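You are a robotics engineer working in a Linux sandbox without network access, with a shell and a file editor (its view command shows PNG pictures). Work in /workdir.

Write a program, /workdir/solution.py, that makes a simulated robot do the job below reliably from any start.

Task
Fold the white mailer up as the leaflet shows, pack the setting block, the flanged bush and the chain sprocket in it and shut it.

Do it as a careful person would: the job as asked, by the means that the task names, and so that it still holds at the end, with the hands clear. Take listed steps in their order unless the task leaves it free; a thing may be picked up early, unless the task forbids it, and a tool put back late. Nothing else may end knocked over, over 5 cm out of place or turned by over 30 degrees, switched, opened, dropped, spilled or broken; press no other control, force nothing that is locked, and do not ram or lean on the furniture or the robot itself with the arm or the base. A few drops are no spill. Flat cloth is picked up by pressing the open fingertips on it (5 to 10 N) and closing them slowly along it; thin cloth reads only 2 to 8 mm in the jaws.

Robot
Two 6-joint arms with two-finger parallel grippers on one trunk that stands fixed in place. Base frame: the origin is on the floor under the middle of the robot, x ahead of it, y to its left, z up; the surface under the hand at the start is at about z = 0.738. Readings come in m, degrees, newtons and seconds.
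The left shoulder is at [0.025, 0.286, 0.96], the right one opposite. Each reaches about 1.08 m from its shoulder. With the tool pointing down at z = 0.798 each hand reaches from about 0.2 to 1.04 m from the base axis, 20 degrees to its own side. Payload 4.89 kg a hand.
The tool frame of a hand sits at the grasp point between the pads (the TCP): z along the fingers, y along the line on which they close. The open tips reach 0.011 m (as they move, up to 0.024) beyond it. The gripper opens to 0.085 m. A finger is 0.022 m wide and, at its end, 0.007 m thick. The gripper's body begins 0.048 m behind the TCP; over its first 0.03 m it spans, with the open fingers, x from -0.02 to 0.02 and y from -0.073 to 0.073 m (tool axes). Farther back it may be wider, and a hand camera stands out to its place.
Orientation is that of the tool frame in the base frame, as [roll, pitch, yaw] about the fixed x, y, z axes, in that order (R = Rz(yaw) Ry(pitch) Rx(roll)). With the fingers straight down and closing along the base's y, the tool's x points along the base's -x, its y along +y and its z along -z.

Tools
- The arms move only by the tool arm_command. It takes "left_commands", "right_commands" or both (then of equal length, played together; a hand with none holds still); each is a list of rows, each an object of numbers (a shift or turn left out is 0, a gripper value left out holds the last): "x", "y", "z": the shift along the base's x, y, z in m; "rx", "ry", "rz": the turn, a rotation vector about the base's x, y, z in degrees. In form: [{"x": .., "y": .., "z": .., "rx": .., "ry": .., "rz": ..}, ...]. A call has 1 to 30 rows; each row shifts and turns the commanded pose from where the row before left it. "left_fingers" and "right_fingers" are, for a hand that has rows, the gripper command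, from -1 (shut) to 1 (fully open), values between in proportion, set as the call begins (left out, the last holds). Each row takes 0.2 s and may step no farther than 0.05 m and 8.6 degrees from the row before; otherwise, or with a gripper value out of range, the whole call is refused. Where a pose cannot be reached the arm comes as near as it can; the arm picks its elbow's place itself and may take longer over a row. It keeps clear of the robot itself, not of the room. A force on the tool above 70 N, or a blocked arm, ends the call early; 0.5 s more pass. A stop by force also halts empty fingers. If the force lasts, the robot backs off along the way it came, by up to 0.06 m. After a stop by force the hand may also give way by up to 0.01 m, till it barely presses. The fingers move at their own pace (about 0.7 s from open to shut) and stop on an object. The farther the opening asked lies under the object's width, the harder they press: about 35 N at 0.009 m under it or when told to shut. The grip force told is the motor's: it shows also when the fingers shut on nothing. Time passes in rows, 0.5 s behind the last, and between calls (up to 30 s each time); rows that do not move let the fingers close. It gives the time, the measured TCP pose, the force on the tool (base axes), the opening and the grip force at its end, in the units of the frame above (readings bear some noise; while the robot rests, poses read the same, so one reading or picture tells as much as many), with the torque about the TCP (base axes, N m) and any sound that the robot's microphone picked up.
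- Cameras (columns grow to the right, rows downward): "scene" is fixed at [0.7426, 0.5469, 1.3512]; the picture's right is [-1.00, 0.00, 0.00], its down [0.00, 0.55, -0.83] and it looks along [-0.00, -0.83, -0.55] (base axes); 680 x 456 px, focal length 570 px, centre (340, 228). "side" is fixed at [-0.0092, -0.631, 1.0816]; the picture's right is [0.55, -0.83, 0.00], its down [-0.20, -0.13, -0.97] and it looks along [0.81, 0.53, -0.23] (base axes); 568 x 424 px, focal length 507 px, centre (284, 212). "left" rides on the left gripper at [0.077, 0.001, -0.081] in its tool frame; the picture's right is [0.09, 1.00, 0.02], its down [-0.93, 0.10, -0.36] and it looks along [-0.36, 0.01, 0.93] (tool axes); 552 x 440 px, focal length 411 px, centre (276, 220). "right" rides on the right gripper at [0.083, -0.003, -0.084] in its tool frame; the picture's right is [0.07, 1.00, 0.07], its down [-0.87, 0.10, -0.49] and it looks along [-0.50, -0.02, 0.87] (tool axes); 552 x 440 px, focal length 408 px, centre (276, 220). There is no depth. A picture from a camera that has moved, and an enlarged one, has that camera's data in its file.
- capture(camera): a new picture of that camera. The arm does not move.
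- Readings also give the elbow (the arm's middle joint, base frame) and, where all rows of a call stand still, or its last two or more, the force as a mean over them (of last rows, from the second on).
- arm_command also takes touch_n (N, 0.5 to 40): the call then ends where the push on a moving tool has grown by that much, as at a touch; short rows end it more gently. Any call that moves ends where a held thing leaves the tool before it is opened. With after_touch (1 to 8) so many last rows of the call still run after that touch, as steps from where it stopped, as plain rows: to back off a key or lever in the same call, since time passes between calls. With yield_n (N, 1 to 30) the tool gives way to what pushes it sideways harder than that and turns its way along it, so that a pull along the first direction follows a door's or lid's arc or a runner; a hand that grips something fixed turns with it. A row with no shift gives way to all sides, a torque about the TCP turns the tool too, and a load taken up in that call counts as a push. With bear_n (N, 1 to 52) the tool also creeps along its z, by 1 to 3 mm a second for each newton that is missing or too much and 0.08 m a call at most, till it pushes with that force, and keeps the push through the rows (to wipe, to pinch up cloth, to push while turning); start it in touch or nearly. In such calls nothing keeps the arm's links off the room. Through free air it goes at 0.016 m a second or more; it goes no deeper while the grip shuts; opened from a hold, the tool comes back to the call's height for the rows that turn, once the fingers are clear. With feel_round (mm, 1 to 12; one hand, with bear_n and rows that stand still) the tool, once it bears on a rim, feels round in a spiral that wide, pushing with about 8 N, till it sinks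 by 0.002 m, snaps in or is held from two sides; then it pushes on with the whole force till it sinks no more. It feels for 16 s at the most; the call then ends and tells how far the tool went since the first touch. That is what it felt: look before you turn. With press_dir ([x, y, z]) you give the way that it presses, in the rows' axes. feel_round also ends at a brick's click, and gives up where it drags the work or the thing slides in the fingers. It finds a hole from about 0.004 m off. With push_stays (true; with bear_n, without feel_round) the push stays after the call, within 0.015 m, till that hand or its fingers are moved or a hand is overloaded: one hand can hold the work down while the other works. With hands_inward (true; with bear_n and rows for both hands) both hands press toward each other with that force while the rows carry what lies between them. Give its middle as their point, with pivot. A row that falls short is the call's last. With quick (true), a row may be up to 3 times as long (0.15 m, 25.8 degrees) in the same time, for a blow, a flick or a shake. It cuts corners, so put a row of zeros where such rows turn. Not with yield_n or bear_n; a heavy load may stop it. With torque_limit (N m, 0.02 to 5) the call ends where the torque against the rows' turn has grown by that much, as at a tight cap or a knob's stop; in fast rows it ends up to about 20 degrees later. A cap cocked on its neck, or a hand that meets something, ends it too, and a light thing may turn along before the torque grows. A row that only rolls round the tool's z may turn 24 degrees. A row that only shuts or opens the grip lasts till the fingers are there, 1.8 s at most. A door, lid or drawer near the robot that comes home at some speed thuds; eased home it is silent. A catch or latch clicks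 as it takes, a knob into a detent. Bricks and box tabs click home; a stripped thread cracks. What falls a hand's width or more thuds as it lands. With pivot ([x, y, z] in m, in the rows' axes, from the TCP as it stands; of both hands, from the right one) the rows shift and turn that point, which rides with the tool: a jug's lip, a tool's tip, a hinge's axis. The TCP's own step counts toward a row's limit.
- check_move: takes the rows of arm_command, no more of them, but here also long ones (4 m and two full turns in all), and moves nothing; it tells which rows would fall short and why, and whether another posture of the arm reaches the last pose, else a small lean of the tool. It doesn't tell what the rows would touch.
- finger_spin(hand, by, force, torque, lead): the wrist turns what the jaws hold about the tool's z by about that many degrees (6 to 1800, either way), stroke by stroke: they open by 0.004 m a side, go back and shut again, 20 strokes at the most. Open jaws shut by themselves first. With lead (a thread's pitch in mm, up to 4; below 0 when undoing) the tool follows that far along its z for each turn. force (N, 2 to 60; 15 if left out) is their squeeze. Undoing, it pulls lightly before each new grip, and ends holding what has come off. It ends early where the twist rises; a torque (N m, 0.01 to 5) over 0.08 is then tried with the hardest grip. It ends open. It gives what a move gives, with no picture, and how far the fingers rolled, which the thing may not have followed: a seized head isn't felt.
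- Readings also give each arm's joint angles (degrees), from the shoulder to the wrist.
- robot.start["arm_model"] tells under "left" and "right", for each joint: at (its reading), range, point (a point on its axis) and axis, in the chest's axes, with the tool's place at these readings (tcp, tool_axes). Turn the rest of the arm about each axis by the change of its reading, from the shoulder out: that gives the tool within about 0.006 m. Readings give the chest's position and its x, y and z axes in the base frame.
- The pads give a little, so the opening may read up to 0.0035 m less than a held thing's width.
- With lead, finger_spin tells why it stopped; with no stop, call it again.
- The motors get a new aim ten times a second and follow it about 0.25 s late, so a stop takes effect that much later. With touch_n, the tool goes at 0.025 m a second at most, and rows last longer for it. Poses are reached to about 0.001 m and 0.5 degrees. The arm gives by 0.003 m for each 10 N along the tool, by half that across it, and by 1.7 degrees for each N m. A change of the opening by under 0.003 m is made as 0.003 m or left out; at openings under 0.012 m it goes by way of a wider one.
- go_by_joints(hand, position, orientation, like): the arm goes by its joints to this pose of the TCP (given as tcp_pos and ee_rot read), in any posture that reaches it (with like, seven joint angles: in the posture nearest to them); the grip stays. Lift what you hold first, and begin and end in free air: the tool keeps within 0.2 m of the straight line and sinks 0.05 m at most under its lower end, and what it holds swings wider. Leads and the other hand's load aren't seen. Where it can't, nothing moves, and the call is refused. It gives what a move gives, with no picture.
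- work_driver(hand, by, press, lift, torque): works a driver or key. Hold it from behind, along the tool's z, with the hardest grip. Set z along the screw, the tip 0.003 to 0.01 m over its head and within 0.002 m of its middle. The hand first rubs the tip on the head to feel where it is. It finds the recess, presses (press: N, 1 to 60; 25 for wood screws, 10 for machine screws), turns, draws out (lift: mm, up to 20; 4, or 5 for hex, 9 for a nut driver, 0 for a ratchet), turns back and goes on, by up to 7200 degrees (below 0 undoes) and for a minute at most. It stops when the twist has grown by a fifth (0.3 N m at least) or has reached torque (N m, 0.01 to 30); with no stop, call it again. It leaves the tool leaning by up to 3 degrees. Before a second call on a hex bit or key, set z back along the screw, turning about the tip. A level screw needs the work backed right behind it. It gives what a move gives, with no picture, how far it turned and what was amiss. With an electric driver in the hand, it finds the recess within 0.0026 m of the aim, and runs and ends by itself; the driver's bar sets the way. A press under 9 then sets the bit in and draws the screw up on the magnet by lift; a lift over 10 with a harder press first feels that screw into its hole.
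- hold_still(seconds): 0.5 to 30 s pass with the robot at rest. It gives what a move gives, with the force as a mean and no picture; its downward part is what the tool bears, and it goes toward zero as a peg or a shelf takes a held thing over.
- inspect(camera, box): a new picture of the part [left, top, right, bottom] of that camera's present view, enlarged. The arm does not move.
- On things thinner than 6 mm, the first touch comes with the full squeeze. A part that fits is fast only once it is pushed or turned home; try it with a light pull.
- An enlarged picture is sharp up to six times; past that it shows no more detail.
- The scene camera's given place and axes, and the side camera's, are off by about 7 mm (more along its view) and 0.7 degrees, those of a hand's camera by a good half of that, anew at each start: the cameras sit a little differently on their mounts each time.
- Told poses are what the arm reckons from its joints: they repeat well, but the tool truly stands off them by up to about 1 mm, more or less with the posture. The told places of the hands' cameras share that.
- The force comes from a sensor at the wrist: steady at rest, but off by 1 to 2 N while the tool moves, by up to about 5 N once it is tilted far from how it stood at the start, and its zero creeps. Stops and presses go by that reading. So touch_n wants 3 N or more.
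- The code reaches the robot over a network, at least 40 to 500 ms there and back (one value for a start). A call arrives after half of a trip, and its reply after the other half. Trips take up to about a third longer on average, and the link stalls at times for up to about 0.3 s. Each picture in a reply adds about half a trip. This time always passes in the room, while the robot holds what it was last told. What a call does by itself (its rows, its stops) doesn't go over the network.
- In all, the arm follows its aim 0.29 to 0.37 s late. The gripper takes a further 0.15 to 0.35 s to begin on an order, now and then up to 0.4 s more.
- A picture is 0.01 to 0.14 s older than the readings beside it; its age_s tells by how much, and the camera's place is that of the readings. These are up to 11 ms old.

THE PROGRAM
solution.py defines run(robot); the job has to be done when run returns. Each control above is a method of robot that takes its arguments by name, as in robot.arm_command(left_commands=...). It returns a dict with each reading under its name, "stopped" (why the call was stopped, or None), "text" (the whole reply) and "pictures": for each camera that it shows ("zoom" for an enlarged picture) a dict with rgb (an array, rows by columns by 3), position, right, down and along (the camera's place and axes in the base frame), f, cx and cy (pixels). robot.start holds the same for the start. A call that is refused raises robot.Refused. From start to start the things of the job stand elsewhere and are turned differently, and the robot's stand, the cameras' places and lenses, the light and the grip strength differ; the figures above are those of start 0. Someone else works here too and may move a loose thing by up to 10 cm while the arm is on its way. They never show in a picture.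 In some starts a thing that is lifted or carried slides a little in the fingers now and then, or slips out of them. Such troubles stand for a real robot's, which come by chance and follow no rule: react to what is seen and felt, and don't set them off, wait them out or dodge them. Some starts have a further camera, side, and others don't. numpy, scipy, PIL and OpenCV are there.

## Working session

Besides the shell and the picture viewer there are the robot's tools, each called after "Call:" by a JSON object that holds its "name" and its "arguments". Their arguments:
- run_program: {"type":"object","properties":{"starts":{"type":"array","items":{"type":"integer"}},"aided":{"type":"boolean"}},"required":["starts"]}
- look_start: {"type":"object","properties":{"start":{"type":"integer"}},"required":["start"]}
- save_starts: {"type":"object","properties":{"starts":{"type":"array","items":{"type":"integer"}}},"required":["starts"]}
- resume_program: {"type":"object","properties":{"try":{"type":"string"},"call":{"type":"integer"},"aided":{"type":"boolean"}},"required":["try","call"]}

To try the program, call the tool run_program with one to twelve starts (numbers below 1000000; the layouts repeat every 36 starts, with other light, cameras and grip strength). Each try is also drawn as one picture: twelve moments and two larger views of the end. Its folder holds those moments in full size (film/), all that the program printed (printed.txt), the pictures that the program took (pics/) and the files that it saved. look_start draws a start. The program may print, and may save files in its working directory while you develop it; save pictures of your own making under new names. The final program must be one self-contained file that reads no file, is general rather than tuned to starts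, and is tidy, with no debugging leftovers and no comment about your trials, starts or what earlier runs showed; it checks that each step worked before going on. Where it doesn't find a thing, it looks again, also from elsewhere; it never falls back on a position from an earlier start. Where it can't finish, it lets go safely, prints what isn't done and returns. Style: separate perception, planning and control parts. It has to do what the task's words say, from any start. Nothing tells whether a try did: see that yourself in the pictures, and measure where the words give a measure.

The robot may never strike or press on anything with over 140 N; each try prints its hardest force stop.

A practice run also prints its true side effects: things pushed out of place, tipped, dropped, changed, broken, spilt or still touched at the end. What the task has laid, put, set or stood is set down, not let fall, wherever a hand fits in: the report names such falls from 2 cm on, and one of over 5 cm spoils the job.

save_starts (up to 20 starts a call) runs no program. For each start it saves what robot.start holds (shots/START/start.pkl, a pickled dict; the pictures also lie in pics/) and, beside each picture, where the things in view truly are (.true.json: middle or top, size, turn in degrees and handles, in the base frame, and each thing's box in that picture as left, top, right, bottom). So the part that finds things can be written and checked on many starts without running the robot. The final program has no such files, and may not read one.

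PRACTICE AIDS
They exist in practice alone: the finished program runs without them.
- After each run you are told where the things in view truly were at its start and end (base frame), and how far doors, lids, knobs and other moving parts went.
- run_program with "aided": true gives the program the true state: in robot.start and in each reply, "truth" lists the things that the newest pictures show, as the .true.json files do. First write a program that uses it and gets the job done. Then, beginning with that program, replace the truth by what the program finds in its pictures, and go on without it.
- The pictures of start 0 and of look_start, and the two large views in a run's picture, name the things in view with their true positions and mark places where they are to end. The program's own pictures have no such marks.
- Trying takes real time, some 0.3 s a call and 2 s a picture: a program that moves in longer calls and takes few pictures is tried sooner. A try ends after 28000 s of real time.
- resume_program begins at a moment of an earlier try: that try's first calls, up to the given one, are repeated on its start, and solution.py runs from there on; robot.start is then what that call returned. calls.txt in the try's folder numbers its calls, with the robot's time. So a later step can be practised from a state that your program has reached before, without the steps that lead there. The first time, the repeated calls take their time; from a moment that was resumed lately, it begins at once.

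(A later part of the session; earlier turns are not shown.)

```bash
cd /workdir && cat src/c1_plans.py src/d_control.py
```

```text
# ---- where to look from --------------------------------------------------------------

BENCH_HEIGHT = 738.0  # as the robot's description gives it; measured before it is relied on
SURVEY = [((560, 430, 490), (790, 450)), ((720, 200, 490), (720, 420)),
          ((560, 130, 490), (790, 80)), ((700, 150, 470), (730, 140)),
          ((720, 430, 420), (740, 30))]  # eye and target of the left camera, over the bench


def rest_pose(side):
    return tool((520, -side * 430, BENCH_HEIGHT + 330), -Z, -X)


def viewing_pose(camera, eye, target):
    """The hand's pose that shows the target a little above the fingers in the picture."""
    along = unit(np.subtract(target, eye))
    right = unit(np.cross(Z, along))
    lens = pose(np.stack([right, np.cross(along, right), along], 1), eye) @ turn(X, -7)
    return lens @ inverse(camera.mount)


def overlook(hand, target, distance):
    """A pose within reach that shows the target, from as steeply above as can be."""
    bearing = unit((target - hand.arm.points[0]) * (1, 1, 0))
    for slant in (20, 30, 40, 50, 60):
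        c, s = cos_sin(slant)
        goal = viewing_pose(hand.camera, target + distance * (c * Z - s * bearing), target)
        if hand.arm.reaches(goal):
            return goal
    raise Trouble("no place within reach shows what is to be looked at")


# ---- sliding the flat blank ----------------------------------------------------------

BALANCE = np.array([0.0, 42.0, CARD])  # the blank's middle: it sweeps least when turned about it
TURNING_DEPTH, WALLS_DEPTH, SIDES_DEPTH, PACKING_DEPTH = 130.0, 45.0, 20.0, 80.0


def station(bench, blank, depth, yaw=0.0):
    """The mailer's frame when its base lies this far in from the bench's edge."""
    return bench.frame @ level(0, depth, 0, yaw) @ inverse(rigid(blank)) @ blank


def overhanging_side(bench, blank):
    """The side panel that is brought over the bench's edge with the least turning."""
    return 1 if yaw_of(inverse(bench.frame) @ blank) < 0 else -1


def slid(frame, place, angle):
    """Frames of the blank as its middle goes straight to the place while it turns."""
    middle = apply(frame, BALANCE)
    return [shift(*(place - middle) * (share, share, 0)) @ turn(Z, angle * share, middle) @ frame
            for share in np.linspace(0, 1, 9)]


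def plan_strokes(bench, frame, goal):
    """Strokes that take the blank to the goal, each as (number of hands, frames on the way)."""
    strokes, turntable = [], apply(bench.frame, (0, TURNING_DEPTH, 0))
    along, depth, _ = apply(inverse(bench.frame) @ frame, BALANCE)
    angle = wrap(yaw_of(goal) - yaw_of(frame))
    if abs(along) > 80 or depth > TURNING_DEPTH + 20 or (depth < 90 and abs(angle) > 20):
        way = slid(frame, apply(bench.frame, (along, TURNING_DEPTH, 0)), 0)
        strokes.append((1, way + slid(way[-1], turntable, 0)))
    count = int(abs(angle) / 50) + 1
    for place in [turntable] * (count - 1) + [apply(goal, BALANCE)]:
        strokes.append((2, slid(strokes[-1][1][-1] if strokes else frame, place, angle / count)))
    return strokes


def turning_spot(bench, frames, side):
    """Where on the blank a fingertip has most leverage while it stays over the bench."""
    spots = corners(range(-170, 171, 10), range(-80, 231, 10), [CARD])
    spots = spots[within(BLANK, spots) > 17]
    ways = np.array([apply(inverse(bench.frame) @ frame, np.vstack([spots, BALANCE]))
                     for frame in frames])
    arms = ways[:, :-1] - ways[:, -1:]
    merit = np.minimum(side * arms[..., 0], 160).min(0) - 0.5 * np.abs(arms[..., 1].mean(0))
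    return spots[np.argmax(merit - 1000 * (ways[:, :-1, 1].min(0) < 25))]


def fingertip_path(hand, frames, spot):
    """Poses that keep a fingertip on a spot of the blank, leaning no more than reach asks for."""
    points = np.array([apply(frame, spot) for frame in frames])
    bearing = unit((points.mean(0) - hand.arm.points[0]) * (1, 1, 0))
    for lean in (12, 25, 38):
        c, s = cos_sin(lean)
        path = [tool(point, s * bearing - c * Z, -bearing, (8, 0, 0)) for point in points]
        if hand.arm.reaches(*path[::4], path[-1]):
            return path
    raise Trouble("the blank lies out of reach")


# ---- folding: poses of a hand in the mailer's frame ----------------------------------
# `side` is -1 for the mailer's left and 1 for its right, `end` -1 for its front and 1 for its back.

WALLS, EARS = {-1: "front", 1: "back"}, {-1: "front ear", 1: "back ear"}
WALL_OVERBEND, EAR_OVERBEND, WING_OVERBEND, FLAP_BEND = 141, 140, 160, 110
CREASE_SETS_IN = 18  # seconds; a crease held that long keeps about 0.6 of its bend


def wall_grip(side, end, angle):
    """Holding the front or back wall by its corner that overhangs the bench."""
    (c, s), x, y = (cos_sin(45), 66, -78) if end < 0 else (cos_sin(30), 68, 99)
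    flat = tool((side * x, y, CARD / 2), (-side * c, -end * s, 0), np.array([-side * s, end * c, 0]))
    wall = PANELS[WALLS[end]]
    return turn(wall.axis, angle, wall.hinge) @ flat


def front_wall_grip(side):
    return tool((0, -54, 22), -Z, side * X)


def base_hold(side):
    return tool((side * 40, 10, 12), (-side * 0.3, 0.55, -1), -Y, (8, 0, 0))


EAR_OPENING = 44.0


def ear_push(side, end, angle, gap=0.0):
    """The tip of one open finger against an ear that is folded this far."""
    c, s = cos_sin(angle)
    wall_lean = 33 / np.tan(np.radians(np.interp(angle, (0, 30, 90, 140), (80, 89, 89, 85))))
    off = CARD / 2 + 3.5 * abs(c) + gap
    x, y = EAR_X + 28 * c + off * s, WALL_Y + wall_lean - 28 * s + off * c
    return tool((side * x, end * (y + EAR_OPENING / 2 + 3.5), 33), (-side * 0.866, 0, -0.5), -Z,
                (-11, 0, tip_level(EAR_OPENING)))


def ear_pinch(side, end):
    """Squeezing a folded ear against its wall."""
    return tool((side * 58, end * 49, 33), (-side * 0.866, 0, -0.5), -Z, (-11, 0, 0))


def ears_grip(side, z, x=EAR_X):
    """Holding both ears of a side where they meet."""
    c, s = cos_sin(35)
    return tool((side * x, -3, z), (0, s, -c), -Y, (0, 0, -18.5))


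ROLL_OPENING = 50.0


def side_push(side, x, y, z, lean, opening=0.0, thickness=7.0):
    """The inner fingertip at a point by the side panel; the hand leans outward and off the lid."""
    c, s = cos_sin(lean)
    upright = tool((0, 0, 0), (-side * s, 0, -c), -Y,
                   (0, side * (opening / 2 + thickness), tip_level(opening)))
    return shift(side * x, min(y, -8), z) @ turn(X, np.interp(lean, (35, 55), (12, 0))) @ upright


def side_lift(side):
    """Down past the bench's edge, under the side panel's overhang, and up with it."""
    path = [side_push(side, x, -42, z, 55) for x, z in ((215, 40), (207, -12), (174, -12))]
    for angle in steps(0, 60, 10):
        c, s = cos_sin(angle)
        path.append(side_push(side, SIDE_X + 87 * c + 1.5 * s, np.interp(angle, (20, 60), (-42, 0)),
                              1.5 + 87 * s - 1.5 * c, np.interp(angle, (35, 90), (55, 35))))
    return path


def side_roll(side):
    """The inner wall is rolled over the ears until the open fingers straddle the double wall."""
    path = []
    for angle in steps(0, 150, 8):
        (c, s), (half_c, half_s) = cos_sin(angle), cos_sin(angle / 2)
        path.append(side_push(side, SIDE_X - 6 * half_s - 33 * s + 1.5 * c, 0,
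                              51.5 + 6 * half_c + 33 * c + 1.5 * s,
                              np.interp(angle, (0, 100), (35, 0)), ROLL_OPENING,
                              np.interp(angle, (70, 110), (7, 0))))
    return path


def side_wall_grip(side, z, x=EAR_X):
    return tool((side * x, -6, z), (0, 0.21, -1), -Y)


def from_side(side, point, lean, contact=(0, 0, 0)):
    c, s = cos_sin(lean)
    return tool(point, (-side * s, 0, -c), side * X, contact)


def lid_grip(side):
    return from_side(side, (side * 58, WALL_Y, 116), 55)


def flap_grip(side):
    return turn(X, 55, (0, WALL_Y, LID_Z + LID_LENGTH)) @ from_side(side, (side * 42, WALL_Y, 171), 55)


def wing_push(side, angle, gap=0.0):
    (c, s), off = cos_sin(angle), CARD / 2 + gap
    return from_side(side, (side * (WING_X + 28 * c + off * s),
                            WALL_Y - 28 * s + off * c + 8 * np.clip(3 * c, -1, 1), 115), 60, (-11, 0, 0))


def on_flap(lid, flap, radius, gap=0.0):
    """The y and z of a point on the flap's outer face."""
    (c, s), (flap_c, flap_s), off = cos_sin(lid), cos_sin(lid + flap), CARD / 2 + gap
    return (WALL_Y - LID_LENGTH * s - radius * flap_s + off * flap_c,
            LID_Z + LID_LENGTH * c + radius * flap_c + off * flap_s)


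def flap_push(side, angle, gap=0.0):
    y, z = on_flap(0, angle, 30, gap)
    return from_side(side, (side * 25, y + 8 * np.clip(3 * cos_sin(angle)[0], -1, 1), z), 35, (11, 0, 0))


def from_front(y, z, lean):
    c, s = cos_sin(lean)
    return tool((0, y, z), (0, s, -c), -Y, (-11, 0, 0))


def tuck_path(lid, flap):
    """A fingertip on the flap draws the lid down and leads the flap in behind the front wall."""
    def touching(lid, flap, gap=0.0):
        return from_front(*on_flap(lid, flap, 25, gap), np.interp(lid + flap, (90, 180), (0, 45)))

    path = [touching(lid, flap, 35), touching(lid, flap, 3)]
    for share in steps(0, 1, 0.04)[1:]:
        path.append(touching(lid + (74.5 - lid) * share, np.interp(
            share, (0, 0.11, 0.34, 0.67, 0.86, 1), (flap, 75, 95, 108, 111, 106))))
    return path


# ---- moving the parts ----------------------------------------------------------------

SEATS = {Sprocket: (-33, 19, 20), Bush: (30, 24, 20), Block: (13, -23, 3)}  # x, y, the hand's lean
OVER_PARTS, OVER_WALLS, ROUND_WINGS = 30.0, 68.0, 215.0


class Grasp:
    """A way to take a part: the jaws close along `yaw` and the hand leans about that line."""

    def __init__(self, hand, yaw, lean, width):
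        self.hand, self.yaw, self.lean, self.width = hand, yaw, lean, width
        self.opening = min(width + 22, 85)

    def at(self, place, yaw=None):
        c, s = cos_sin(self.lean)
        return level(*place, self.yaw if yaw is None else yaw) @ tool(
            (0, 0, 14 + self.lean / 15), (0, s, -c), -Y, (0, 0, tip_level(self.width) - 6))

    def clearance(self, place, others, bench, box):
        """The least gap between the open hand and other parts, the leaflet and the open box."""
        bodies = finger_bodies(self.opening) + WRIST_BODIES
        points = apply(self.at(place), np.vstack([(body + body[:, None]).reshape(-1, 3) / 2
                                                  for body in bodies]))
        heights = points[:, 2] - place[2]
        gaps = [np.where(bench.depth_of(points) > 300, bench.room(points) + 0.35 * heights, 99)]
        gaps += [np.linalg.norm(points[heights < 25, :2] - other.place[:2], axis=1) - other.radius
                 for other in others]
        if box is not None:
            beyond = np.abs(apply(inverse(box), points)) - (115, 55, 195)
            gaps.append(np.linalg.norm(np.maximum(beyond, 0), axis=1) - 25)
        return min(gap.min() for gap in gaps)


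def plan_grasp(part, frame, hands, others, bench, box=None, to_pack=False, least_gap=-12.0):
    """The best grasp of the part where it has this frame, or None. With to_pack, one that fits in
    the box as well."""
    place, options = frame[:3, 3], []
    on_right = apply(inverse(bench.frame if box is None else box), place)[0] > 0
    for hand in hands:
        own_side = (hand.side > 0) == on_right
        bearing = place - hand.arm.points[0]
        easy = np.degrees(np.arctan2(bearing[1], bearing[0])) - 90
        if isinstance(part, Block):
            ways = [(easy + wrap(yaw_of(frame) + across - easy, 180), width)
                    for across, width in ((0, part.grip_width), (90, part.width))[:2 - to_pack]]
        else:
            ways = [(easy + change, part.grip_width) for change in range(-90, 91, 15)]
        leans = [SEATS[type(part)][2]] * own_side if to_pack else (3, 20, 35, 50)
        for (yaw, width), lean in itertools.product(ways, leans):
            grasp = Grasp(hand, yaw, lean, width * part.size)
            gap = grasp.clearance(place, others, bench, box)
            if gap > least_gap:
                options.append((min(gap, 15) - abs(yaw - easy) / 20 - lean / 8 + 5 * own_side, grasp))
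    for _, grasp in sorted(options, key=lambda option: -option[0]):
        if grasp.hand.arm.reaches(grasp.at(place), backed(grasp.at(place), 110)):
            return grasp
    return None


def keep_clear(bench, strokes):
    """How deep points lie in the area that the blank sweeps or the hands need for folding."""
    outlines = [apply(frame, at_height(BLANK, 0)) for _, frames in strokes for frame in frames]
    outlines.append(apply(bench.frame, circle(195, 0, (0, WALLS_DEPTH))))
    outlines.append(apply(bench.frame, at_height(mirrored([(290, 0), (290, 160)]), 0)))
    return bench.chart.distances(np.any([bench.chart.fill(outline) for outline in outlines], 0))


def plan_parking(part, grasp, hands, others, bench, box, needed):
    """The nearest free frame for a part from which it can be packed, and the grasp's yaw there."""
    spots = apply(bench.frame, corners(range(-600, 601, 20), range(80, 401, 20), [0]))
    spots = spots[(needed(spots) < -60) & (bench.bare(spots) > 38) & (bench.room(spots) > 70)]
    for other in others:
        spots = spots[np.linalg.norm(spots - other.place, axis=1) > 95]
    for spot in sorted(spots, key=lambda spot: np.linalg.norm(spot - part.place)):
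        for change in (0, -30, 30, -60, 60, -90, 90):
            frame = level(*spot, yaw_of(part.frame) + change)
            square = abs(wrap(yaw_of(frame) - yaw_of(box), 180)) < 50 or not isinstance(part, Block)
            if (square and plan_grasp(part, frame, hands, others, bench, box, True, 10)
                    and grasp.hand.arm.reaches(grasp.at(spot, grasp.yaw + change))):
                return frame, grasp.yaw + change
    return None


# ======================================================================================
# Control
# ======================================================================================

class Rig:
    """The link to the robot: turns paths of poses into rows and keeps the latest readings."""

    def __init__(self, robot):
        self.robot = robot
        self.reading = robot.start
        self.sounds = ""
        self.left, self.right = Hand(self, "left", -1), Hand(self, "right", 1)
        self.hands = (self.left, self.right)

    def on(self, side):
        return self.right if side > 0 else self.left

    def call(self, control, **arguments):
        try:
            reply = getattr(self.robot, control)(**arguments)
        except self.robot.Refused as refusal:
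            raise Trouble(f"{control} was refused: {refusal}") from refusal
        if "left_tcp_pos" in reply:
            self.reading = reply
        self.sounds += str(reply.get("heard") or "")
        return reply

    def wait(self, seconds):
        self.call("hold_still", seconds=seconds)

    def move(self, paths, openings=None, step=30.0, turn_step=7.0, **options):
        """Lead each hand through its poses, the hands in step with one another."""
        hands = list(paths)
        rows, last = [], [hand.aim for hand in hands]
        for goal in zip(*paths.values()):
            goal = [rigid(p) for p in goal]
            spans = [np.linalg.norm(difference(a, b), axis=1) for a, b in zip(last, goal)]
            count = max(1, int(np.ceil(np.max(np.array(spans) / (step, turn_step)))))
            rows += [[between(a, b, (k + 1) / count) for a, b in zip(last, goal)]
                     for k in range(count)]
            last = goal
        for hand, opening in (openings or {}).items():
            options[hand.name + "_fingers"] = float(np.clip(opening / 42.5 - 1, -1, 1))
        for first in range(0, len(rows), 30):
            batch = rows[first:first + 30]
            commands = {hand.name + "_commands": [hand.row_to(row[k]) for row in batch]
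                        for k, hand in enumerate(hands)}
            reply = self.call("arm_command", **commands, **options)
            if not reply["stopped"] and "out of reach" not in reply["text"]:
                continue
            for hand in hands:
                hand.aim = hand.pose
            why = reply["stopped"] or "a pose is out of reach"
            if "left the tool" in why and any(hand.loaded for hand in hands):
                raise Slipped(why)
            if "left the tool" in why:
                gaps = [np.linalg.norm(difference(hands[0].aim, row[0])) for row in batch]
                rest = rows[first + int(np.argmin(gaps)):]
                return self.move(dict(zip(hands, zip(*rest))), None, step, turn_step, **options)
            if "touch_n" in options and "force on the tool changed" in why:
                return True
            raise Trouble(why)
        return False


class Hand:
    """One arm with its gripper and camera. `side` is -1 for the left one, 1 for the right."""

    def __init__(self, rig, name, side):
        self.rig, self.name, self.side = rig, name, side
        self.arm = Arm(rig.reading["arm_model"][name], rig.reading["chest position"])
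        self.aim = self.pose
        self.camera = Camera(inverse(self.pose) @ told_pose(rig.reading["pictures"][name]))
        self.loaded = False

    def read(self, what):
        return np.array(self.rig.reading[f"{self.name}_{what}"], float)

    @property
    def pose(self):
        axes = Rotation.from_euler("xyz", self.read("ee_rot"), degrees=True).as_matrix()
        return pose(axes, self.read("tcp_pos") * 1000) @ shift(0, 0, TIP)

    @property
    def opening(self):
        return float(self.read("gripper_width")) * 1000

    @property
    def joints(self):
        return self.read("joint angles")[Arm.MOVING]

    @property
    def other(self):
        return self.rig.on(-self.side)

    def row_to(self, goal):
        moved, turned = difference(self.aim, goal)
        self.aim = goal
        return dict(zip(("x", "y", "z", "rx", "ry", "rz"), map(float, [*moved / 1000, *turned])))

    def move(self, *poses, opening=None, **options):
        return self.rig.move({self: poses}, None if opening is None else {self: opening}, **options)

    def settle(self):
        """In free air, take out what the hand stands off its aim."""
        goal, self.aim = self.aim, self.pose
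        self.move(goal)

    def fly(self, goal, opening=None):
        """Go straight through free air, turning the way that the wrist's range allows."""
        goal, self.aim = rigid(goal), self.pose
        start, end = self.joints, self.arm.posture(goal)
        if end is None:
            raise Trouble(f"the {self.name} arm has no posture for a pose")
        shares = np.linspace(0, 1, int(np.abs(end - start).max() / 15) + 2)[1:-1]
        way = [pose(self.arm.forward(start + (end - start) * share)[0][:3, :3],
                    between(self.aim, goal, share)[:3, 3]) for share in shares]
        self.move(*way, goal, goal, opening=opening, step=45.0, turn_step=8.0)

    def travel(self, goal, floor, opening=None):
        """Fly up to the height `floor`, over to the goal and down to it."""
        for way in (self.pose, goal):
            if way[2, 3] < floor - 5:
                self.fly(raised(way, floor - way[2, 3]))
        self.fly(goal, opening)

    def swing(self, goal, flipped):
        """Go by the joints, to the posture with the wrist flipped over or to the usual one."""
        goal = rigid(goal)
        posture = self.arm.posture(goal, flipped)
        if posture is None:
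            raise Trouble(f"the {self.name} arm has no posture for a pose")
        angles = Rotation.from_matrix(goal[:3, :3]).as_euler("xyz", degrees=True)
        self.rig.call("go_by_joints", hand=self.name, orientation=angles.tolist(),
                      position=(backed(goal, TIP)[:3, 3] / 1000).tolist(),
                      like=np.insert(posture, 2, 0.0).tolist())
        self.aim = self.pose

    def grip(self, opening):
        self.move(self.aim, opening=opening)
        return self.opening

    def press(self, force, rows=6):
        """Bear down with this force, and keep it while the other hand works."""
        self.move(*[self.aim] * rows, bear_n=force, press_dir=[0, 0, -1], push_stays=True)
        self.aim = self.pose

    def lift(self, height):
        self.aim = self.pose
        self.move(raised(self.aim, height))

    def picture(self):
        picture = self.rig.call("capture", camera=self.name)["pictures"][self.name]
        hidden = [apply(self.pose, body) for body in finger_bodies(self.opening)]
        hidden += [apply(self.other.pose, body)
                   for body in finger_bodies(self.other.opening) + WRIST_BODIES]
        return View(picture, self.camera, hidden)

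    def look(self, eye, target):
        self.fly(viewing_pose(self.camera, eye, target))
        return self.picture()
```

```bash
cd /workdir && cat src/e_job.py src/z_debug.py; cat w/build.sh; cat w/t4.py
```

```text
# ======================================================================================
# The job
# ======================================================================================

PLACE = {"x": 8, "y": 8, "yaw": 4}
AGREED = 0.6  # the share of the model's edges that must be found where it puts them


def lens_doubts(hands):
    return {(hand.camera, k): doubt for hand in hands
            for k, doubt in enumerate((4, 4, 6, 0.4, 0.4, 0.4, 0.3))}


class Job:
    """The steps of the task, each with its check."""

    def __init__(self, robot):
        self.rig = Rig(robot)
        self.hands = self.rig.hands
        self.parts = [Sprocket(), Block(), Bush()]
        self.bench = self.mailer = self.side = None

    def steps(self):
        return [("find the mailer and the parts", self.survey),
                ("bring the blank to the bench's edge", self.slide_blank),
                ("raise the front and back walls", self.raise_walls),
                ("fold in the ears and roll the side walls over them", self.fold_sides),
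                ("pack the parts", self.pack),
                ("fold the lid's wings and flap", self.fold_lid_edges),
                ("shut the lid", self.shut)]

    def at(self, local):
        return self.mailer.frame @ local

    def along(self, path):
        return [self.at(local) for local in path]

    def above(self, height):
        return self.mailer.frame[2, 3] + height

    def rest(self, *hands):
        for hand in hands:
            if np.linalg.norm(difference(hand.pose, rest_pose(hand.side))) > 10:
                hand.fly(rest_pose(hand.side), 0)

    # ---- looking ---------------------------------------------------------------------

    def pictures_from(self, places):
        """Each hand's views from places(side), a list of (eye, target)."""
        views = []
        for hand in self.hands:
            self.rest(hand.other, hand)
            views += [hand.look(eye, target) for eye, target in places(hand.side)]
        self.rest(*self.hands)
        return views

    def survey_pictures(self):
        return self.pictures_from(lambda side: [
            ((x, -side * y, BENCH_HEIGHT + z), (target[0], -side * target[1], BENCH_HEIGHT))
            for (x, y, z), target in SURVEY])

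    def calibrate(self, views, guess, doubts):
        """Fit the flat blank and the cameras' errors together; keep them if the views agree."""
        before = [hand.camera.error for hand in self.hands]
        found = fit_mailer(views, guess, {**PLACE, "size": 1, **doubts, **lens_doubts(self.hands)},
                           (16, 10, 6, 4, 3, 2, 1.5))
        if found.agreement > 0.75:
            self.mailer = found
            return True
        for hand, error in zip(self.hands, before):
            hand.camera.error = error
        return False

    def feel_blank(self):
        """The blank as last seen, at the height where a fingertip finds it."""
        point = apply(self.mailer.frame, (0, 20, CARD))
        hand = self.rig.on(-point[1])
        hand.travel(tool(point + 12 * Z, -Z, -X), self.above(90), 0)
        hand.press(5, 14)
        error = hand.pose[2, 3] - point[2]
        hand.lift(90)
        if abs(error) > 12:
            raise Trouble("the blank is not felt where it is seen")
        return Mailer(raised(self.mailer.frame, error))

    def survey(self):
        for _ in range(3):
            views = self.survey_pictures()
            if (self.calibrate(views, Mailer(find_blank(views, BENCH_HEIGHT)), {"z": 10})
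                    and self.calibrate(views, self.feel_blank(), {})):
                break
        else:
            raise Trouble("the flat mailer is not seen")
        self.bench = Bench(views, self.mailer.frame)
        for part in self.parts:
            part.find(views, self.bench, self.parts)
        for part in self.parts:
            self.locate(part)

    def observe(self, hand, viewpoint, creases=(), cases=({},)):
        """Look at the mailer and refit it, with the named creases free.

        Each case gives angles that some creases may have now; the one that suits best is kept.
        """
        doubts = {**PLACE, **{name: 8 for name in creases}}
        guesses = [Mailer(self.mailer.frame, {**self.mailer.folds, **case}) for case in cases]
        for height in (0, 130):
            hand.fly(raised(viewpoint, height), 0)
            view = hand.picture()
            for reach, yaw_reach in ((9, 4), (120, 30)):
                found = max((fit_mailer([view], search_mailer(view, guess, reach, yaw_reach), doubts)
                             for guess in guesses), key=lambda fitted: fitted.agreement)
                if found.agreement > AGREED:
                    self.mailer = found
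                    return found.folds
        raise Trouble("the mailer is not seen as it should be")

    def viewpoint(self, hand, eye, target):
        return viewing_pose(hand.camera, *apply(self.mailer.frame, (eye, target)))

    def observe_blank(self):
        middle = apply(self.mailer.frame, BALANCE)
        hand = self.rig.on(-middle[1])
        self.rest(hand.other)
        self.observe(hand, overlook(hand, middle, 420))

    def observe_from(self, side, creases=(), cases=({},)):
        hand = self.rig.on(side)
        return self.observe(hand, self.viewpoint(hand, (side * 230, -110, 250), (side * 30, 0, 40)),
                            ("front", "back", *creases), cases)

    def locate(self, part):
        """Find a part from close by; failing that from higher up, and then all over the bench."""
        for _ in range(3):
            for distance, reach in ((270, 110), (440, 250)) if part.frame is not None else ():
                hand = self.rig.on(-part.place[1])
                self.rest(hand.other)
                hand.travel(overlook(hand, part.place, distance), self.clear_height(), 0)
                if part.find([hand.picture()], self.bench, self.parts, reach):
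                    return
            part.find(self.survey_pictures(), self.bench, self.parts)
        raise Trouble(f"the {part.name} is not found")

    # ---- moving parts ----------------------------------------------------------------

    def clear_height(self):
        return self.above(240 if self.mailer.folds.get("back") else 100)

    def others(self, part):
        return [other for other in self.parts if other is not part and not other.packed]

    def approach(self, part, grasp):
        """Close in on the part, looking twice; False if it is no longer where it was."""
        hand = grasp.hand
        self.rest(hand.other)
        hand.travel(backed(grasp.at(part.place), 110), self.clear_height(), grasp.opening)
        for reach, distance in ((110, 45), (20, 25)):
            before = part.frame
            if not part.find([hand.picture()], self.bench, self.parts, reach):
                self.locate(part)
                return False
            turned = wrap(yaw_of(part.frame) - yaw_of(before), 180)
            if np.linalg.norm(part.place - before[:3, 3]) > 8 or abs(turned) > 10:
                return False
            grasp.yaw += turned
            hand.fly(backed(grasp.at(part.place), distance))
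        return True

    def take(self, part, grasp):
        hand = grasp.hand
        if not self.approach(part, grasp):
            return False
        if not hand.move(grasp.at(part.place), touch_n=8):
            if abs(hand.grip(0) - grasp.width) < 7:
                hand.loaded = True
                return True
            hand.grip(grasp.opening)
        hand.move(backed(hand.aim, 60))
        return False

    def set_down(self, grasp, place, yaw, height):
        hand, seated = grasp.hand, grasp.at(place, yaw)
        hand.move(raised(seated, 24))
        hand.settle()
        if hand.opening < grasp.width - 12:
            raise Slipped("the fingers are empty")
        hand.move(raised(seated, -3), touch_n=3, step=3.0)
        hand.loaded = False
        hand.grip(hand.opening + 7)
        hand.move(raised(seated, height))

    def lose(self, part, hand):
        hand.loaded = False
        hand.lift(40)
        self.locate(part)

    def park(self, part, box, needed, standing=None):
        """Set a part down out of the way, where it can be taken for packing."""
        others = self.others(part)
        grasp = plan_grasp(part, part.frame, self.hands, others, self.bench, standing)
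        parking = grasp and plan_parking(part, grasp, self.hands, others, self.bench, box, needed)
        if not parking:
            return False
        if self.take(part, grasp):
            frame, yaw = parking
            try:
                grasp.hand.move(raised(grasp.hand.aim, OVER_PARTS))
                grasp.hand.fly(raised(grasp.at(frame[:3, 3], yaw), OVER_PARTS))
                self.set_down(grasp, frame[:3, 3], yaw, 60)
                part.frame = frame
                self.locate(part)
            except Slipped:
                self.lose(part, grasp.hand)
        return True

    def clear_way(self, strokes):
        """Park one part that is in the way or would be hard to take later; False if none is."""
        box = station(self.bench, self.mailer.frame, PACKING_DEPTH)
        needed = keep_clear(self.bench, strokes)
        in_way = [part for part in self.parts if needed(part.place) > -part.radius - 12]
        awkward = [part for part in self.parts if part not in in_way and not plan_grasp(
            part, part.frame, self.hands, self.others(part), self.bench, box, True, 2)]
        if any(self.park(part, box, needed) for part in in_way + awkward):
            return True
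        if in_way:
            raise Trouble(f"the {in_way[0].name} cannot be moved out of the way")
        return False

    # ---- folding the tray ------------------------------------------------------------

    def stroke(self, count, frames):
        """Slide the blank through the frames under one or two fingertips."""
        if count == 1:
            spots = {self.rig.on(-apply(frames[0], BALANCE)[1]): BALANCE}
        else:
            spots = {hand: turning_spot(self.bench, frames, hand.side) for hand in self.hands}
        paths = {hand: fingertip_path(hand, frames, spot) for hand, spot in spots.items()}
        self.rest(*self.hands)
        for hand, path in paths.items():
            hand.travel(raised(path[0], 4), self.above(60), 0)
        self.rig.move({hand: [hand.aim] * 4 for hand in paths}, bear_n=10)
        self.rig.move({hand: [raised(p, 4) for p in path[1:]] for hand, path in paths.items()},
                      step=12.0, bear_n=10)
        for hand in paths:
            hand.aim = hand.pose
        self.rig.move({hand: [raised(hand.aim, 70)] for hand in paths})

    def slide_blank(self):
        self.side = overhanging_side(self.bench, self.mailer.frame)
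        for _ in range(20):
            goal = station(self.bench, self.mailer.frame, WALLS_DEPTH, -90 * self.side)
            across, along, _ = apply(inverse(goal), self.mailer.frame[:3, 3])
            if abs(across) < 4 and abs(along) < 20 and abs(yaw_of(inverse(goal) @ self.mailer.frame)) < 2:
                if self.calibrate_closely():
                    return
            else:
                strokes = plan_strokes(self.bench, self.mailer.frame, goal)
                if not self.clear_way(strokes):
                    self.stroke(*strokes[0])
            self.observe_blank()
        raise Trouble("the blank does not stay at the bench's edge")

    def calibrate_closely(self):
        middle = apply(self.mailer.frame, (0, 20, CARD))
        views = self.pictures_from(lambda side: [
            (middle + self.bench.frame[:3, :3] @ (side * x, y, z), middle)
            for x, y, z in ((270, -20, 250), (30, -220, 320), (30, -40, 270), (-110, -15, 400))])
        return self.calibrate(views, self.feel_blank(), {})

    def raise_wall(self, end, start):
        """Bend the wall well past upright and hold it there, so that it springs back to upright."""
        hand = self.rig.on(self.side * end)

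        def holding(first, last):
            return self.along(wall_grip(self.side, end, angle) for angle in steps(first, last, 6))

        def away(hand_pose):
            return shift(*self.mailer.frame[:3, :3] @ (0, end * 70, 150)) @ backed(hand_pose, 70)

        grip = holding(start, start)[0]
        self.rest(*self.hands)
        hand.swing(away(grip), True)
        hand.move(backed(grip, 70), opening=34)
        hand.settle()
        hand.move(grip)
        if hand.grip(0) > 1:
            hand.move(*holding(start, WALL_OVERBEND))
            self.rig.wait(CREASE_SETS_IN)
            hand.move(*holding(WALL_OVERBEND, 88))
        hand.grip(30)
        hand.move(backed(hand.aim, 70), away(hand.aim))
        hand.swing(rest_pose(hand.side), False)

    def raise_walls(self):
        hand = self.rig.on(-self.side)
        for _ in range(5):
            cases = [{"front": front, "back": back} for front, back in ((0, 0), (81, 0), (81, 81))]
            folds = self.observe(hand, self.viewpoint(hand, (self.side * 110, -200, 280), (0, 0, 30)),
                                 ("front", "back"), cases)
            low = [end for end in (-1, 1) if folds[WALLS[end]] < 70]
            if not low:
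                return
            self.raise_wall(low[0], folds[WALLS[low[0]]] * (folds[WALLS[low[0]]] > 15))
        raise Trouble("a wall does not stay up")

    def turn_to_front(self):
        """Turn the mailer by its front wall, until both side panels overhang the bench's edge."""
        hand, grip = self.rig.on(-self.side), front_wall_grip(self.side)
        goal = station(self.bench, self.mailer.frame, SIDES_DEPTH)
        for _ in range(4):
            start = self.mailer.frame
            hand.travel(self.at(grip), self.above(150), 40)
            if hand.grip(0) > 1:
                hand.move(*(between(start, goal, share) @ grip for share in steps(0, 1, 0.05)))
            hand.grip(30)
            hand.lift(130)
            self.observe_from(hand.side)
            off = inverse(goal) @ self.mailer.frame
            if abs(off[0, 3]) < 25 and np.abs(apply(off, [(-170, 0, 0), (170, 0, 0)])[:, 1]).max() < 6:
                return
        raise Trouble("the mailer does not stay square to the bench's edge")

    def fold_ear(self, side, end):
        hand = self.rig.on(side)
        ready = ear_push(side, end, 0, 14)
        hand.fly(self.at(shift(side * 45, 0, 60) @ ready), EAR_OPENING)
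        hand.fly(self.at(shift(side * 45, 0, 0) @ ready))
        hand.move(*self.along([ready] + [ear_push(side, end, a) for a in steps(0, EAR_OVERBEND, 10)]))
        hand.move(self.at(ear_pinch(side, end)), opening=8)
        self.rig.wait(3)
        hand.move(*[self.at(ear_push(side, end, EAR_OVERBEND))] * 4, opening=EAR_OPENING)
        leaving = ear_push(side, end, 100)
        hand.move(self.at(leaving), self.at(shift(side * 70, 0, 0) @ leaving))

    def fold_ears(self, side):
        names = [(EARS[end], side) for end in (-1, 1)]
        cases = [dict(zip(names, angles)) for angles in itertools.product((97, 0), repeat=2)]
        for _ in range(3):
            for end, name in zip((-1, 1), names):
                if self.mailer.folds[name] < 80:
                    self.fold_ear(side, end)
            folds = self.observe_from(side, names, cases)
            if min(folds[name] for name in names) >= 80:
                return
        raise Trouble("an ear does not stay folded in")

    def hold_ears(self, side):
        """Press the ears' tips down on the base: that squares both walls and holds the mailer."""
        hand = self.rig.on(side)
        hand.fly(self.at(ears_grip(side, 100, 77)), 36)
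        hand.move(self.at(ears_grip(side, 37, 77)), self.at(ears_grip(side, 37)))
        hand.settle()
        hand.grip(1.5)
        hand.press(34, 14)
        hand.press(12)

    def roll_side(self, side):
        """Lift the side panel, roll it over the ears and press its tab home."""
        hand, lift = self.rig.on(side), self.along(side_lift(side))
        hand.fly(lift[0], 0)
        hand.move(*lift[1:])
        hand.grip(ROLL_OPENING)
        hand.move(*self.along(side_roll(side)))
        self.rig.sounds = ""
        for opening, z in ((30, 19), (0, 19), (0, 22)):
            hand.move(*[self.at(side_wall_grip(side, z))] * 5, opening=opening)
        hand.grip(60)
        hand.move(self.at(side_wall_grip(side, 70)))
        hand.grip(0)
        hand.fly(self.at(side_wall_grip(side, 59, 78)))
        hand.press(15, 8)
        hand.lift(25)
        if "click" not in self.rig.sounds:
            raise Trouble("a side wall's tab did not click home")
        self.mailer.folds.update({("outer", side): 90, ("top", side): 94, ("inner", side): 85,
                                  ("front ear", side): 90, ("back ear", side): 90})

    def fold_sides(self):
        self.turn_to_front()
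        first, second = self.rig.on(-self.side), self.rig.on(self.side)
        self.rest(first)
        hold = self.at(base_hold(second.side))
        second.fly(backed(hold, 130), 0)
        second.fly(hold)
        second.press(25)
        self.observe_from(first.side)
        self.fold_ears(first.side)
        self.hold_ears(first.side)
        second.lift(20)
        second.move(backed(second.aim, 130))
        self.mailer.folds.update(front=89, back=91)
        self.observe_from(second.side)
        self.fold_ears(second.side)
        self.roll_side(second.side)
        second.fly(self.at(side_wall_grip(second.side, 75)), 30)
        second.fly(self.at(side_wall_grip(second.side, 24)))
        second.grip(0)
        second.press(10)
        first.press(2)
        first.grip(25)
        first.lift(15)
        first.move(backed(first.aim, 60))
        self.observe_from(first.side)
        self.roll_side(first.side)
        first.move(shift(*self.mailer.frame[:3, :3] @ (first.side * 150, 0, 100)) @ first.aim)
        second.press(2)
        second.move(shift(*self.bench.frame[:3, 1] * (PACKING_DEPTH - SIDES_DEPTH)) @ second.aim, step=12.0)
        second.grip(30)
        second.lift(80)
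        self.rest(second)

    # ---- packing and shutting --------------------------------------------------------

    def pack_part(self, part, grasp):
        hand, (x, y, _) = grasp.hand, SEATS[type(part)]
        yaw, depth = yaw_of(self.mailer.frame), apply(inverse(self.mailer.frame), part.place)[1]

        def over(x, y, z):
            return grasp.at(apply(self.mailer.frame, (x, y, z)), yaw)

        hand.move(raised(hand.aim, OVER_PARTS))
        if abs(apply(inverse(self.mailer.frame), part.place)[0]) < ROUND_WINGS and depth > 0:
            hand.fly(over(hand.side * ROUND_WINGS, depth, OVER_PARTS))
        hand.fly(over(hand.side * ROUND_WINGS, y - grasp.lean, OVER_PARTS))
        hand.move(over(hand.side * 150, y - grasp.lean, OVER_WALLS), over(x, y - grasp.lean, OVER_WALLS),
                  over(x, y, OVER_WALLS - 10))
        self.set_down(grasp, apply(self.mailer.frame, (x, y, CARD)), yaw, OVER_WALLS)
        hand.move(over(x, y - grasp.lean - 10, 110))
        part.frame, part.packed = self.at(shift(x, y, 0)), True

    def pack(self):
        for kind in SEATS:
            part = next(part for part in self.parts if isinstance(part, kind))
            for _ in range(8):
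                side = 1 if apply(inverse(self.mailer.frame), part.place)[0] > 0 else -1
                self.rest(self.rig.on(-side))
                self.observe_from(side, ["lid"])
                box = self.mailer.frame
                grasp = plan_grasp(part, part.frame, self.hands, self.others(part), self.bench, box, True, -3)
                if grasp is None:
                    self.park(part, box, keep_clear(self.bench, []), box)
                elif self.take(part, grasp):
                    try:
                        self.pack_part(part, grasp)
                        break
                    except Slipped:
                        self.lose(part, grasp.hand)
            else:
                raise Trouble(f"the {part.name} could not be packed")

    def fold_wing(self, side):
        hand, ready = self.rig.on(side), wing_push(side, 0, 15)
        hand.fly(self.at(shift(side * 60, 0, 20) @ ready), 0)
        hand.move(*self.along([ready] + [wing_push(side, a) for a in steps(0, WING_OVERBEND, 11)]))
        self.rig.wait(CREASE_SETS_IN)
        hand.move(*self.along([wing_push(side, a) for a in steps(WING_OVERBEND, 80, 16)]
                              + [shift(side * 70, 0, 0) @ wing_push(side, 80)]))

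    def pinch(self, hand, grip):
        hand.fly(backed(self.at(grip), 80), 34)
        hand.fly(self.at(grip))
        if hand.grip(0) < 1:
            raise Trouble("the lid is not between the fingers")

    def let_go(self, hand):
        hand.grip(30)
        hand.move(backed(hand.aim, 90))

    def fold_lid_edges(self):
        """One hand steadies the lid while the other overbends a wing or bends the flap."""
        left, right = self.hands
        self.rest(right)
        self.observe_from(left.side, ["lid"])
        self.pinch(left, lid_grip(left.side))
        self.fold_wing(right.side)
        ready = flap_push(right.side, 0, 15)
        right.move(*self.along([shift(110, 0, 0) @ ready, ready] + [
            flap_push(right.side, a) for a in [*steps(0, FLAP_BEND, 10), 100, 80, 60, 50]]))
        right.move(backed(right.aim, 50))
        self.pinch(right, flap_grip(right.side))
        self.let_go(left)
        self.fold_wing(left.side)
        self.let_go(right)
        self.rest(right)
        self.mailer.folds.update({("wing", -1): 93, ("wing", 1): 93, "flap": 52})

    def observe_lid(self, hand, cases=({},)):
        viewpoint = self.viewpoint(hand, (hand.side * 250, -170, 270), (0, 0, 70))
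        return self.observe(hand, viewpoint, ("lid", "flap", ("wing", -1), ("wing", 1)), cases)

    def shut(self):
        hand = self.rig.left
        folds = self.observe_lid(hand)
        path = self.along(tuck_path(folds["lid"], folds["flap"]))
        hand.travel(path[0], self.above(225), 0)
        hand.move(*path[1:])
        hand.move(self.at(from_front(-62, 54, 45)), step=4.0)
        hand.move(self.at(from_front(-75, 110, 25)))
        folds = self.observe_lid(hand, [dict(lid=70, flap=102), dict(lid=40, flap=55)])
        hand.travel(self.at(from_front(-25, 90, 0)), self.above(130))
        hand.move(self.at(from_front(-25, 53, 0)), step=5.0)
        hand.press(8)
        hand.lift(80)
        folds = self.observe_lid(hand, [dict(lid=90, flap=88), dict(lid=50, flap=50)])
        self.rest(hand)
        if folds["lid"] < 85:
            raise Trouble("the lid does not stay shut")


def run(robot):
    job = Job(robot)
    todo = job.steps()
    try:
        while todo:
            todo[0][1]()
            todo.pop(0)
        print("The mailer is folded, packed and shut.")
    except Trouble as trouble:
        print(f"Stopped: {trouble}. Not done: {'; '.join(name for name, _ in todo)}.")


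import pickle, traceback, sys
np.set_printoptions(precision=1,suppress=True,linewidth=200)
_run=run
_short=lambda n: n if isinstance(n,str) else 'lr'[n[1]>0]+n[0].replace('front ','f').replace('back ','b')
def _tname(n):
    if isinstance(n,str): return 'white mailer '+{'front':'front wall','back':'back wall','flap':'tuck flap'}.get(n,n)
    return 'white mailer '+('left ','right ')[n[1]>0]+{'wing':'lid wing','outer':'outer wall','inner':'inner wall','top':'wall top'}.get(n[0],n[0])
def run(robot):
    out=[]; log=open('log.txt','w'); S={}
    def L(*a): print(*a,file=log,flush=True)
    call=Rig.call; n=[0]
    def call2(self,control,**a):
        r=call(self,control,**a); n[0]+=1; S['r']=r
        if control!='capture':
            who=[f.name for f in traceback.extract_stack() if f.name in vars(Job)][-1:]
            job=S.get('job'); F=job.mailer.frame if job and job.mailer else np.eye(4)
            hs=[h for h in self.hands if h.name+'_commands' in a or a.get('hand')==h.name]
            extra=[l[:170] for l in r['text'].split('\n') if not l.startswith(('left_','right_','chest','time_s','left joints','right joints','stops so far'))]
            L('  ',n[0],r['time_s'],*who,*[k for k in ('bear_n','touch_n','like') if k in a],*[f"{h.name[0]} {apply(inverse(F),h.pose[:3,3])} e{F[:3,:3].T@(h.pose-h.aim)[:3,3]} F{F[:3,:3].T@h.read('force')} w{h.opening:.1f}" for h in hs],*(['!!']+extra if extra else []))
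        return r
    Rig.call=call2
    pic=Hand.picture
    def pic2(self):
        v=pic(self); r=S['r']
        out.append(dict(tag=[f.name for f in traceback.extract_stack() if f.name in vars(Job)],call=n[0],hand=self.name,pic=r['pictures'][self.name],poses={k.name:(k.pose,k.opening) for k in self.rig.hands},truth=r.get('truth'),mount=self.camera.mount,error=self.camera.error,wood=self.camera.wood)); v.o=out[-1]
        return v
    Hand.picture=pic2
    def report(job,names,T):
        m=job.mailer; s=f"#{len(out)-1} call {n[0]} agr {m.agreement:.2f} {m.frame[:3,3]} {yaw_of(m.frame):.1f}"
        if 'white mailer' in T:
            fr=panel_frames(m.frame,m.folds)
            E=[apply(m.frame,(0,0,1.5))-np.array(T['white mailer']['centre'])*1000]+[apply(m.frame,PANELS[k].hinge)-np.array(T[_tname(k)]['pivot'])*1000 for k in ('front','back',('outer',1),('outer',-1)) if _tname(k) in T]
            s+=f" err {m.frame[:3,:3].T@np.mean(E,0)} {wrap(yaw_of(m.frame)-T['white mailer']['yaw']):.1f}"
        L('SEE',s,*[f"{_short(k)}={m.folds[k]:.0f}"+(f"/{T[_tname(k)]['now']:.0f}" if _tname(k) in T else '') for k in names])
    obs=Job.observe
    def obs2(self,hand,vp,creases=(),cases=({},),**k):
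        g=(self.mailer.frame,dict(self.mailer.folds),creases,cases); i=len(out)
        try: r=obs(self,hand,vp,creases,cases,**k)
        finally:
            for o in out[i:]: o['guess']=g
        out[-1]['fit']=(self.mailer.frame,dict(self.mailer.folds))
        report(self,creases,{t['name']:t for t in out[-1]['truth'] or []}); return r
    Job.observe=obs2
    cal=Job.calibrate
    def cal2(self,views,*a):
        r=cal(self,views,*a)
        if r: report(self,(),{t['name']:t for v in views for t in v.o['truth'] or []})
        L('CAL',r,*[np.round(h.camera.error,2).tolist() for h in self.hands],self.mailer and round(np.linalg.norm(self.mailer.frame[:3,0]),4)); return r
    Job.calibrate=cal2
    find=Part.find
    def find2(self,views,*a,**k):
        r=find(self,views,*a,**k); T={t['name']:t for v in views for t in v.o['truth'] or []}
        L('PART',f'#{len(out)-1}',self.name,r,round(self.score,2),*([self.place,round(yaw_of(self.frame)),self.size] if r else []),*(['err',self.place[:2]-np.array(T[self.name]['centre'][:2])*1000] if r and self.name in T else [])); return r
    Part.find=find2
    st=Job.steps
    def st2(self):
        S['job']=self
        def wrapstep(f):
            def g():
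                L('STEP',f.__name__,'call',n[0])
                try: f()
                except Trouble: L(traceback.format_exc()); print('at call',n[0],[x.name for x in traceback.extract_tb(sys.exc_info()[2]) if x.name in vars(Job)]); raise
            return g
        return [(a,wrapstep(f)) for a,f in st(self)]
    Job.steps=st2
    try: _run(robot)
    finally:
        pickle.dump(out,open('views.pkl','wb'))
        if S['job'].bench: L('BENCH',S['job'].bench.frame[:3,3],round(yaw_of(S['job'].bench.frame)+90,1))
cd /workdir; cat src/[a-e]*.py > solution.py; [ "$1" = final ] || cat src/z_debug.py >> solution.py; python -m py_compile solution.py
exec(open('/workdir/w/off.py').read())
class H: pass
st=pickle.load(open('shots/0/start.pkl','rb')); hands=[]
for n,s in (('left',-1),('right',1)):
    h=H(); h.side=s; h.name=n; h.arm=Arm(st['arm_model'][n],st['chest position']); hands.append(h)
mos=[]
for d in sorted(glob.glob('runs/04[56]*/views.pkl')):
    V,cams,T=load(d[:-10]); S=[v for v in V if v.tag=='survey']
    F,E=pickle.load(open(d[:-9]+'cal.pkl','rb'))
    for k in cams: cams[k].error=E[k]
    B=Bench(S,F); parts=[Sprocket(),Block(),Bush()]
    for p in parts: p.find(S,B,parts)
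    side=overhanging_side(B,F); goal=station(B,F,45,-90*side); strokes=plan_strokes(B,F,goal); box=station(B,F,80); need=keep_clear(B,strokes)
    print(d[9:16],B.frame[:3,3],[round(p.score,2) for p in parts],side,[c for c,_ in strokes])
    im=np.stack([(B.room(B.chart.places)>0)*120,(B.bare(B.chart.places)>0)*120,(need(B.chart.places)>0)*120],2).astype('u1'); px=lambda p:tuple(int(x) for x in B.chart.pixels(p))
    for c,fr in strokes:
        cv2.polylines(im,[B.chart.pixels(apply(fr[0],at_height(BLANK,0))).astype('i4')],True,(255,255,255))
        for h in (hands if c==2 else [hands[int(fr[0][1,3]<0)]]):
            sp=turning_spot(B,fr,h.side) if c==2 else BALANCE; P=fingertip_path(h,fr,sp)
            cv2.polylines(im,[B.chart.pixels([p[:3,3] for p in P]).astype('i4')],False,(0,255,255))
    for p in parts:
        t=time.time(); o=[q for q in parts if q is not p]; cv2.circle(im,px(p.place),int(p.radius/2.5),(0,0,255),2)
        way=need(p.place)>-p.radius-12; g=plan_grasp(p,p.frame,hands,o,B,box,True,2)
        if way or not g:
            g=plan_grasp(p,p.frame,hands,o,B); pk=plan_parking(p,g,hands,o,B,box,need); print('  ',p.name,way,g.hand.name,g.lean,round(g.yaw),pk and (pk[0][:2,3],round(pk[1])),'%.1fs'%(time.time()-t))
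            cv2.line(im,px(p.place),px(pk[0][:3,3]),(0,255,0),2); p.frame=pk[0]
    mos.append(cv2.resize(np.ascontiguousarray(im.transpose(1,0,2)[::-1,::-1]),None,fx=.8,fy=.8,interpolation=cv2.INTER_AREA))
sheet(mos,3)
```

```bash
cd /workdir && sed -i 's/own_side = (hand.side > 0) == on_right/own_side = bool((hand.side > 0) == on_right)/' src/c1_plans.py && cat w/off.py && time python w/t4.py
```

```text
import glob,pickle,sys,time
src=''.join(open(f).read() for f in sorted(glob.glob('/workdir/src/[abc]*.py')) if 'b0' not in f)
exec(compile(src,'src','exec'))
np.set_printoptions(precision=2,suppress=True,linewidth=170)
def load(d,name='views.pkl'):
    D=pickle.load(open(d+'/'+name,'rb')); cams={}; V=[]
    for o in D:
        h=o['hand']; k='left' if h=='right' else 'right'
        c=cams.setdefault(h,Camera(o['mount']))
        P,w=o['poses'][h]; Q,w2=o['poses'][k]
        v=View(o['pic'],c,[apply(P,b) for b in finger_bodies(w)]+[apply(Q,b) for b in finger_bodies(w2)+WRIST_BODIES]); v.o=o; v.tag=o['tag']; V.append(v)
    return V,cams,{t['name']:t for o in D for t in o['truth'] or []}
def overlay(v,m,k=2):
    im=cv2.resize((v.rgb*(0.6+0.4*v.clear[...,None]))[:,:,::-1].astype('u1'),None,fx=k,fy=k,interpolation=cv2.INTER_CUBIC)
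    fr=panel_frames(m.frame,m.folds)
    if 1:
        for u in v.project(edge_points(visible_edges(v,m.frame,m.folds),fr)): cv2.circle(im,tuple(int(x) for x in np.clip(np.round((u+.5)*k-.5),-9,9999)),1,(0,0,255),-1)
    return im
def sheet(ims,nc,f='/workdir/w/a.png'):
    ims=list(ims)
    while len(ims)%nc: ims.append(ims[0]*0)
    cv2.imwrite(f,np.vstack([np.hstack(ims[i:i+nc]) for i in range(0,len(ims),nc)]))
start0/ [609.41   0.   738.09] [0.85, 0.41, 0.46] 1 [1, 2, 2]
   setting block True left 3 -130 (array([880.04, 206.78]), -160) 0.0s
   flanged bush True left 3 -117 (array([945.32, 131.03]), -117) 0.3s
start14 [583.44   0.   740.75] [0.71, 0.36, 0.38] -1 [1, 2]
   setting block True left 20 -130 (array([929.5 , 278.29]), -130) 0.0s
   flanged bush True right 3 -81 (array([ 801.82, -349.16]), -81) 0.0s
start22 [606.28   0.   748.14] [0.73, 0.39, 0.52] -1 [1, 2]
   chain sprocket True right 3 -69 (array([ 920.38, -167.75]), -69) 0.0s
start30 [595.32   0.   745.06] [0.89, 0.31, 0.45] 1 [1, 2, 2]
   setting block True right 3 -60 (array([ 926.82, -161.6 ]), -30) 0.1s
start34 [593.88   0.   738.2 ] [0.77, 0.28, 0.5] -1 [1, 2, 2]
start4/ [621.45   0.   730.09] [0.82, 0.44, 0.51] -1 [1, 2, 2]
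   chain sprocket True left 3 -97 (array([718.77, 386.43]), -97) 0.0s
   setting block True right 3 -60 (array([ 722.6 , -354.64]), -30) 0.0s
   flanged bush True left 3 -104 (array([818.59, 392.35]), -104) 0.0s
start9/ [617.48   0.   735.49] [0.76, 0.39, 0.43] -1 [1, 2]
   chain sprocket True left 3 -119 (array([943.91, 125.88]), -119) 4.3s
   flanged bush True left 3 -110 (array([875.39, 198.71]), -110) 0.0s
real	0m18.147s
user	0m18.875s
sys	0m0.359s
```

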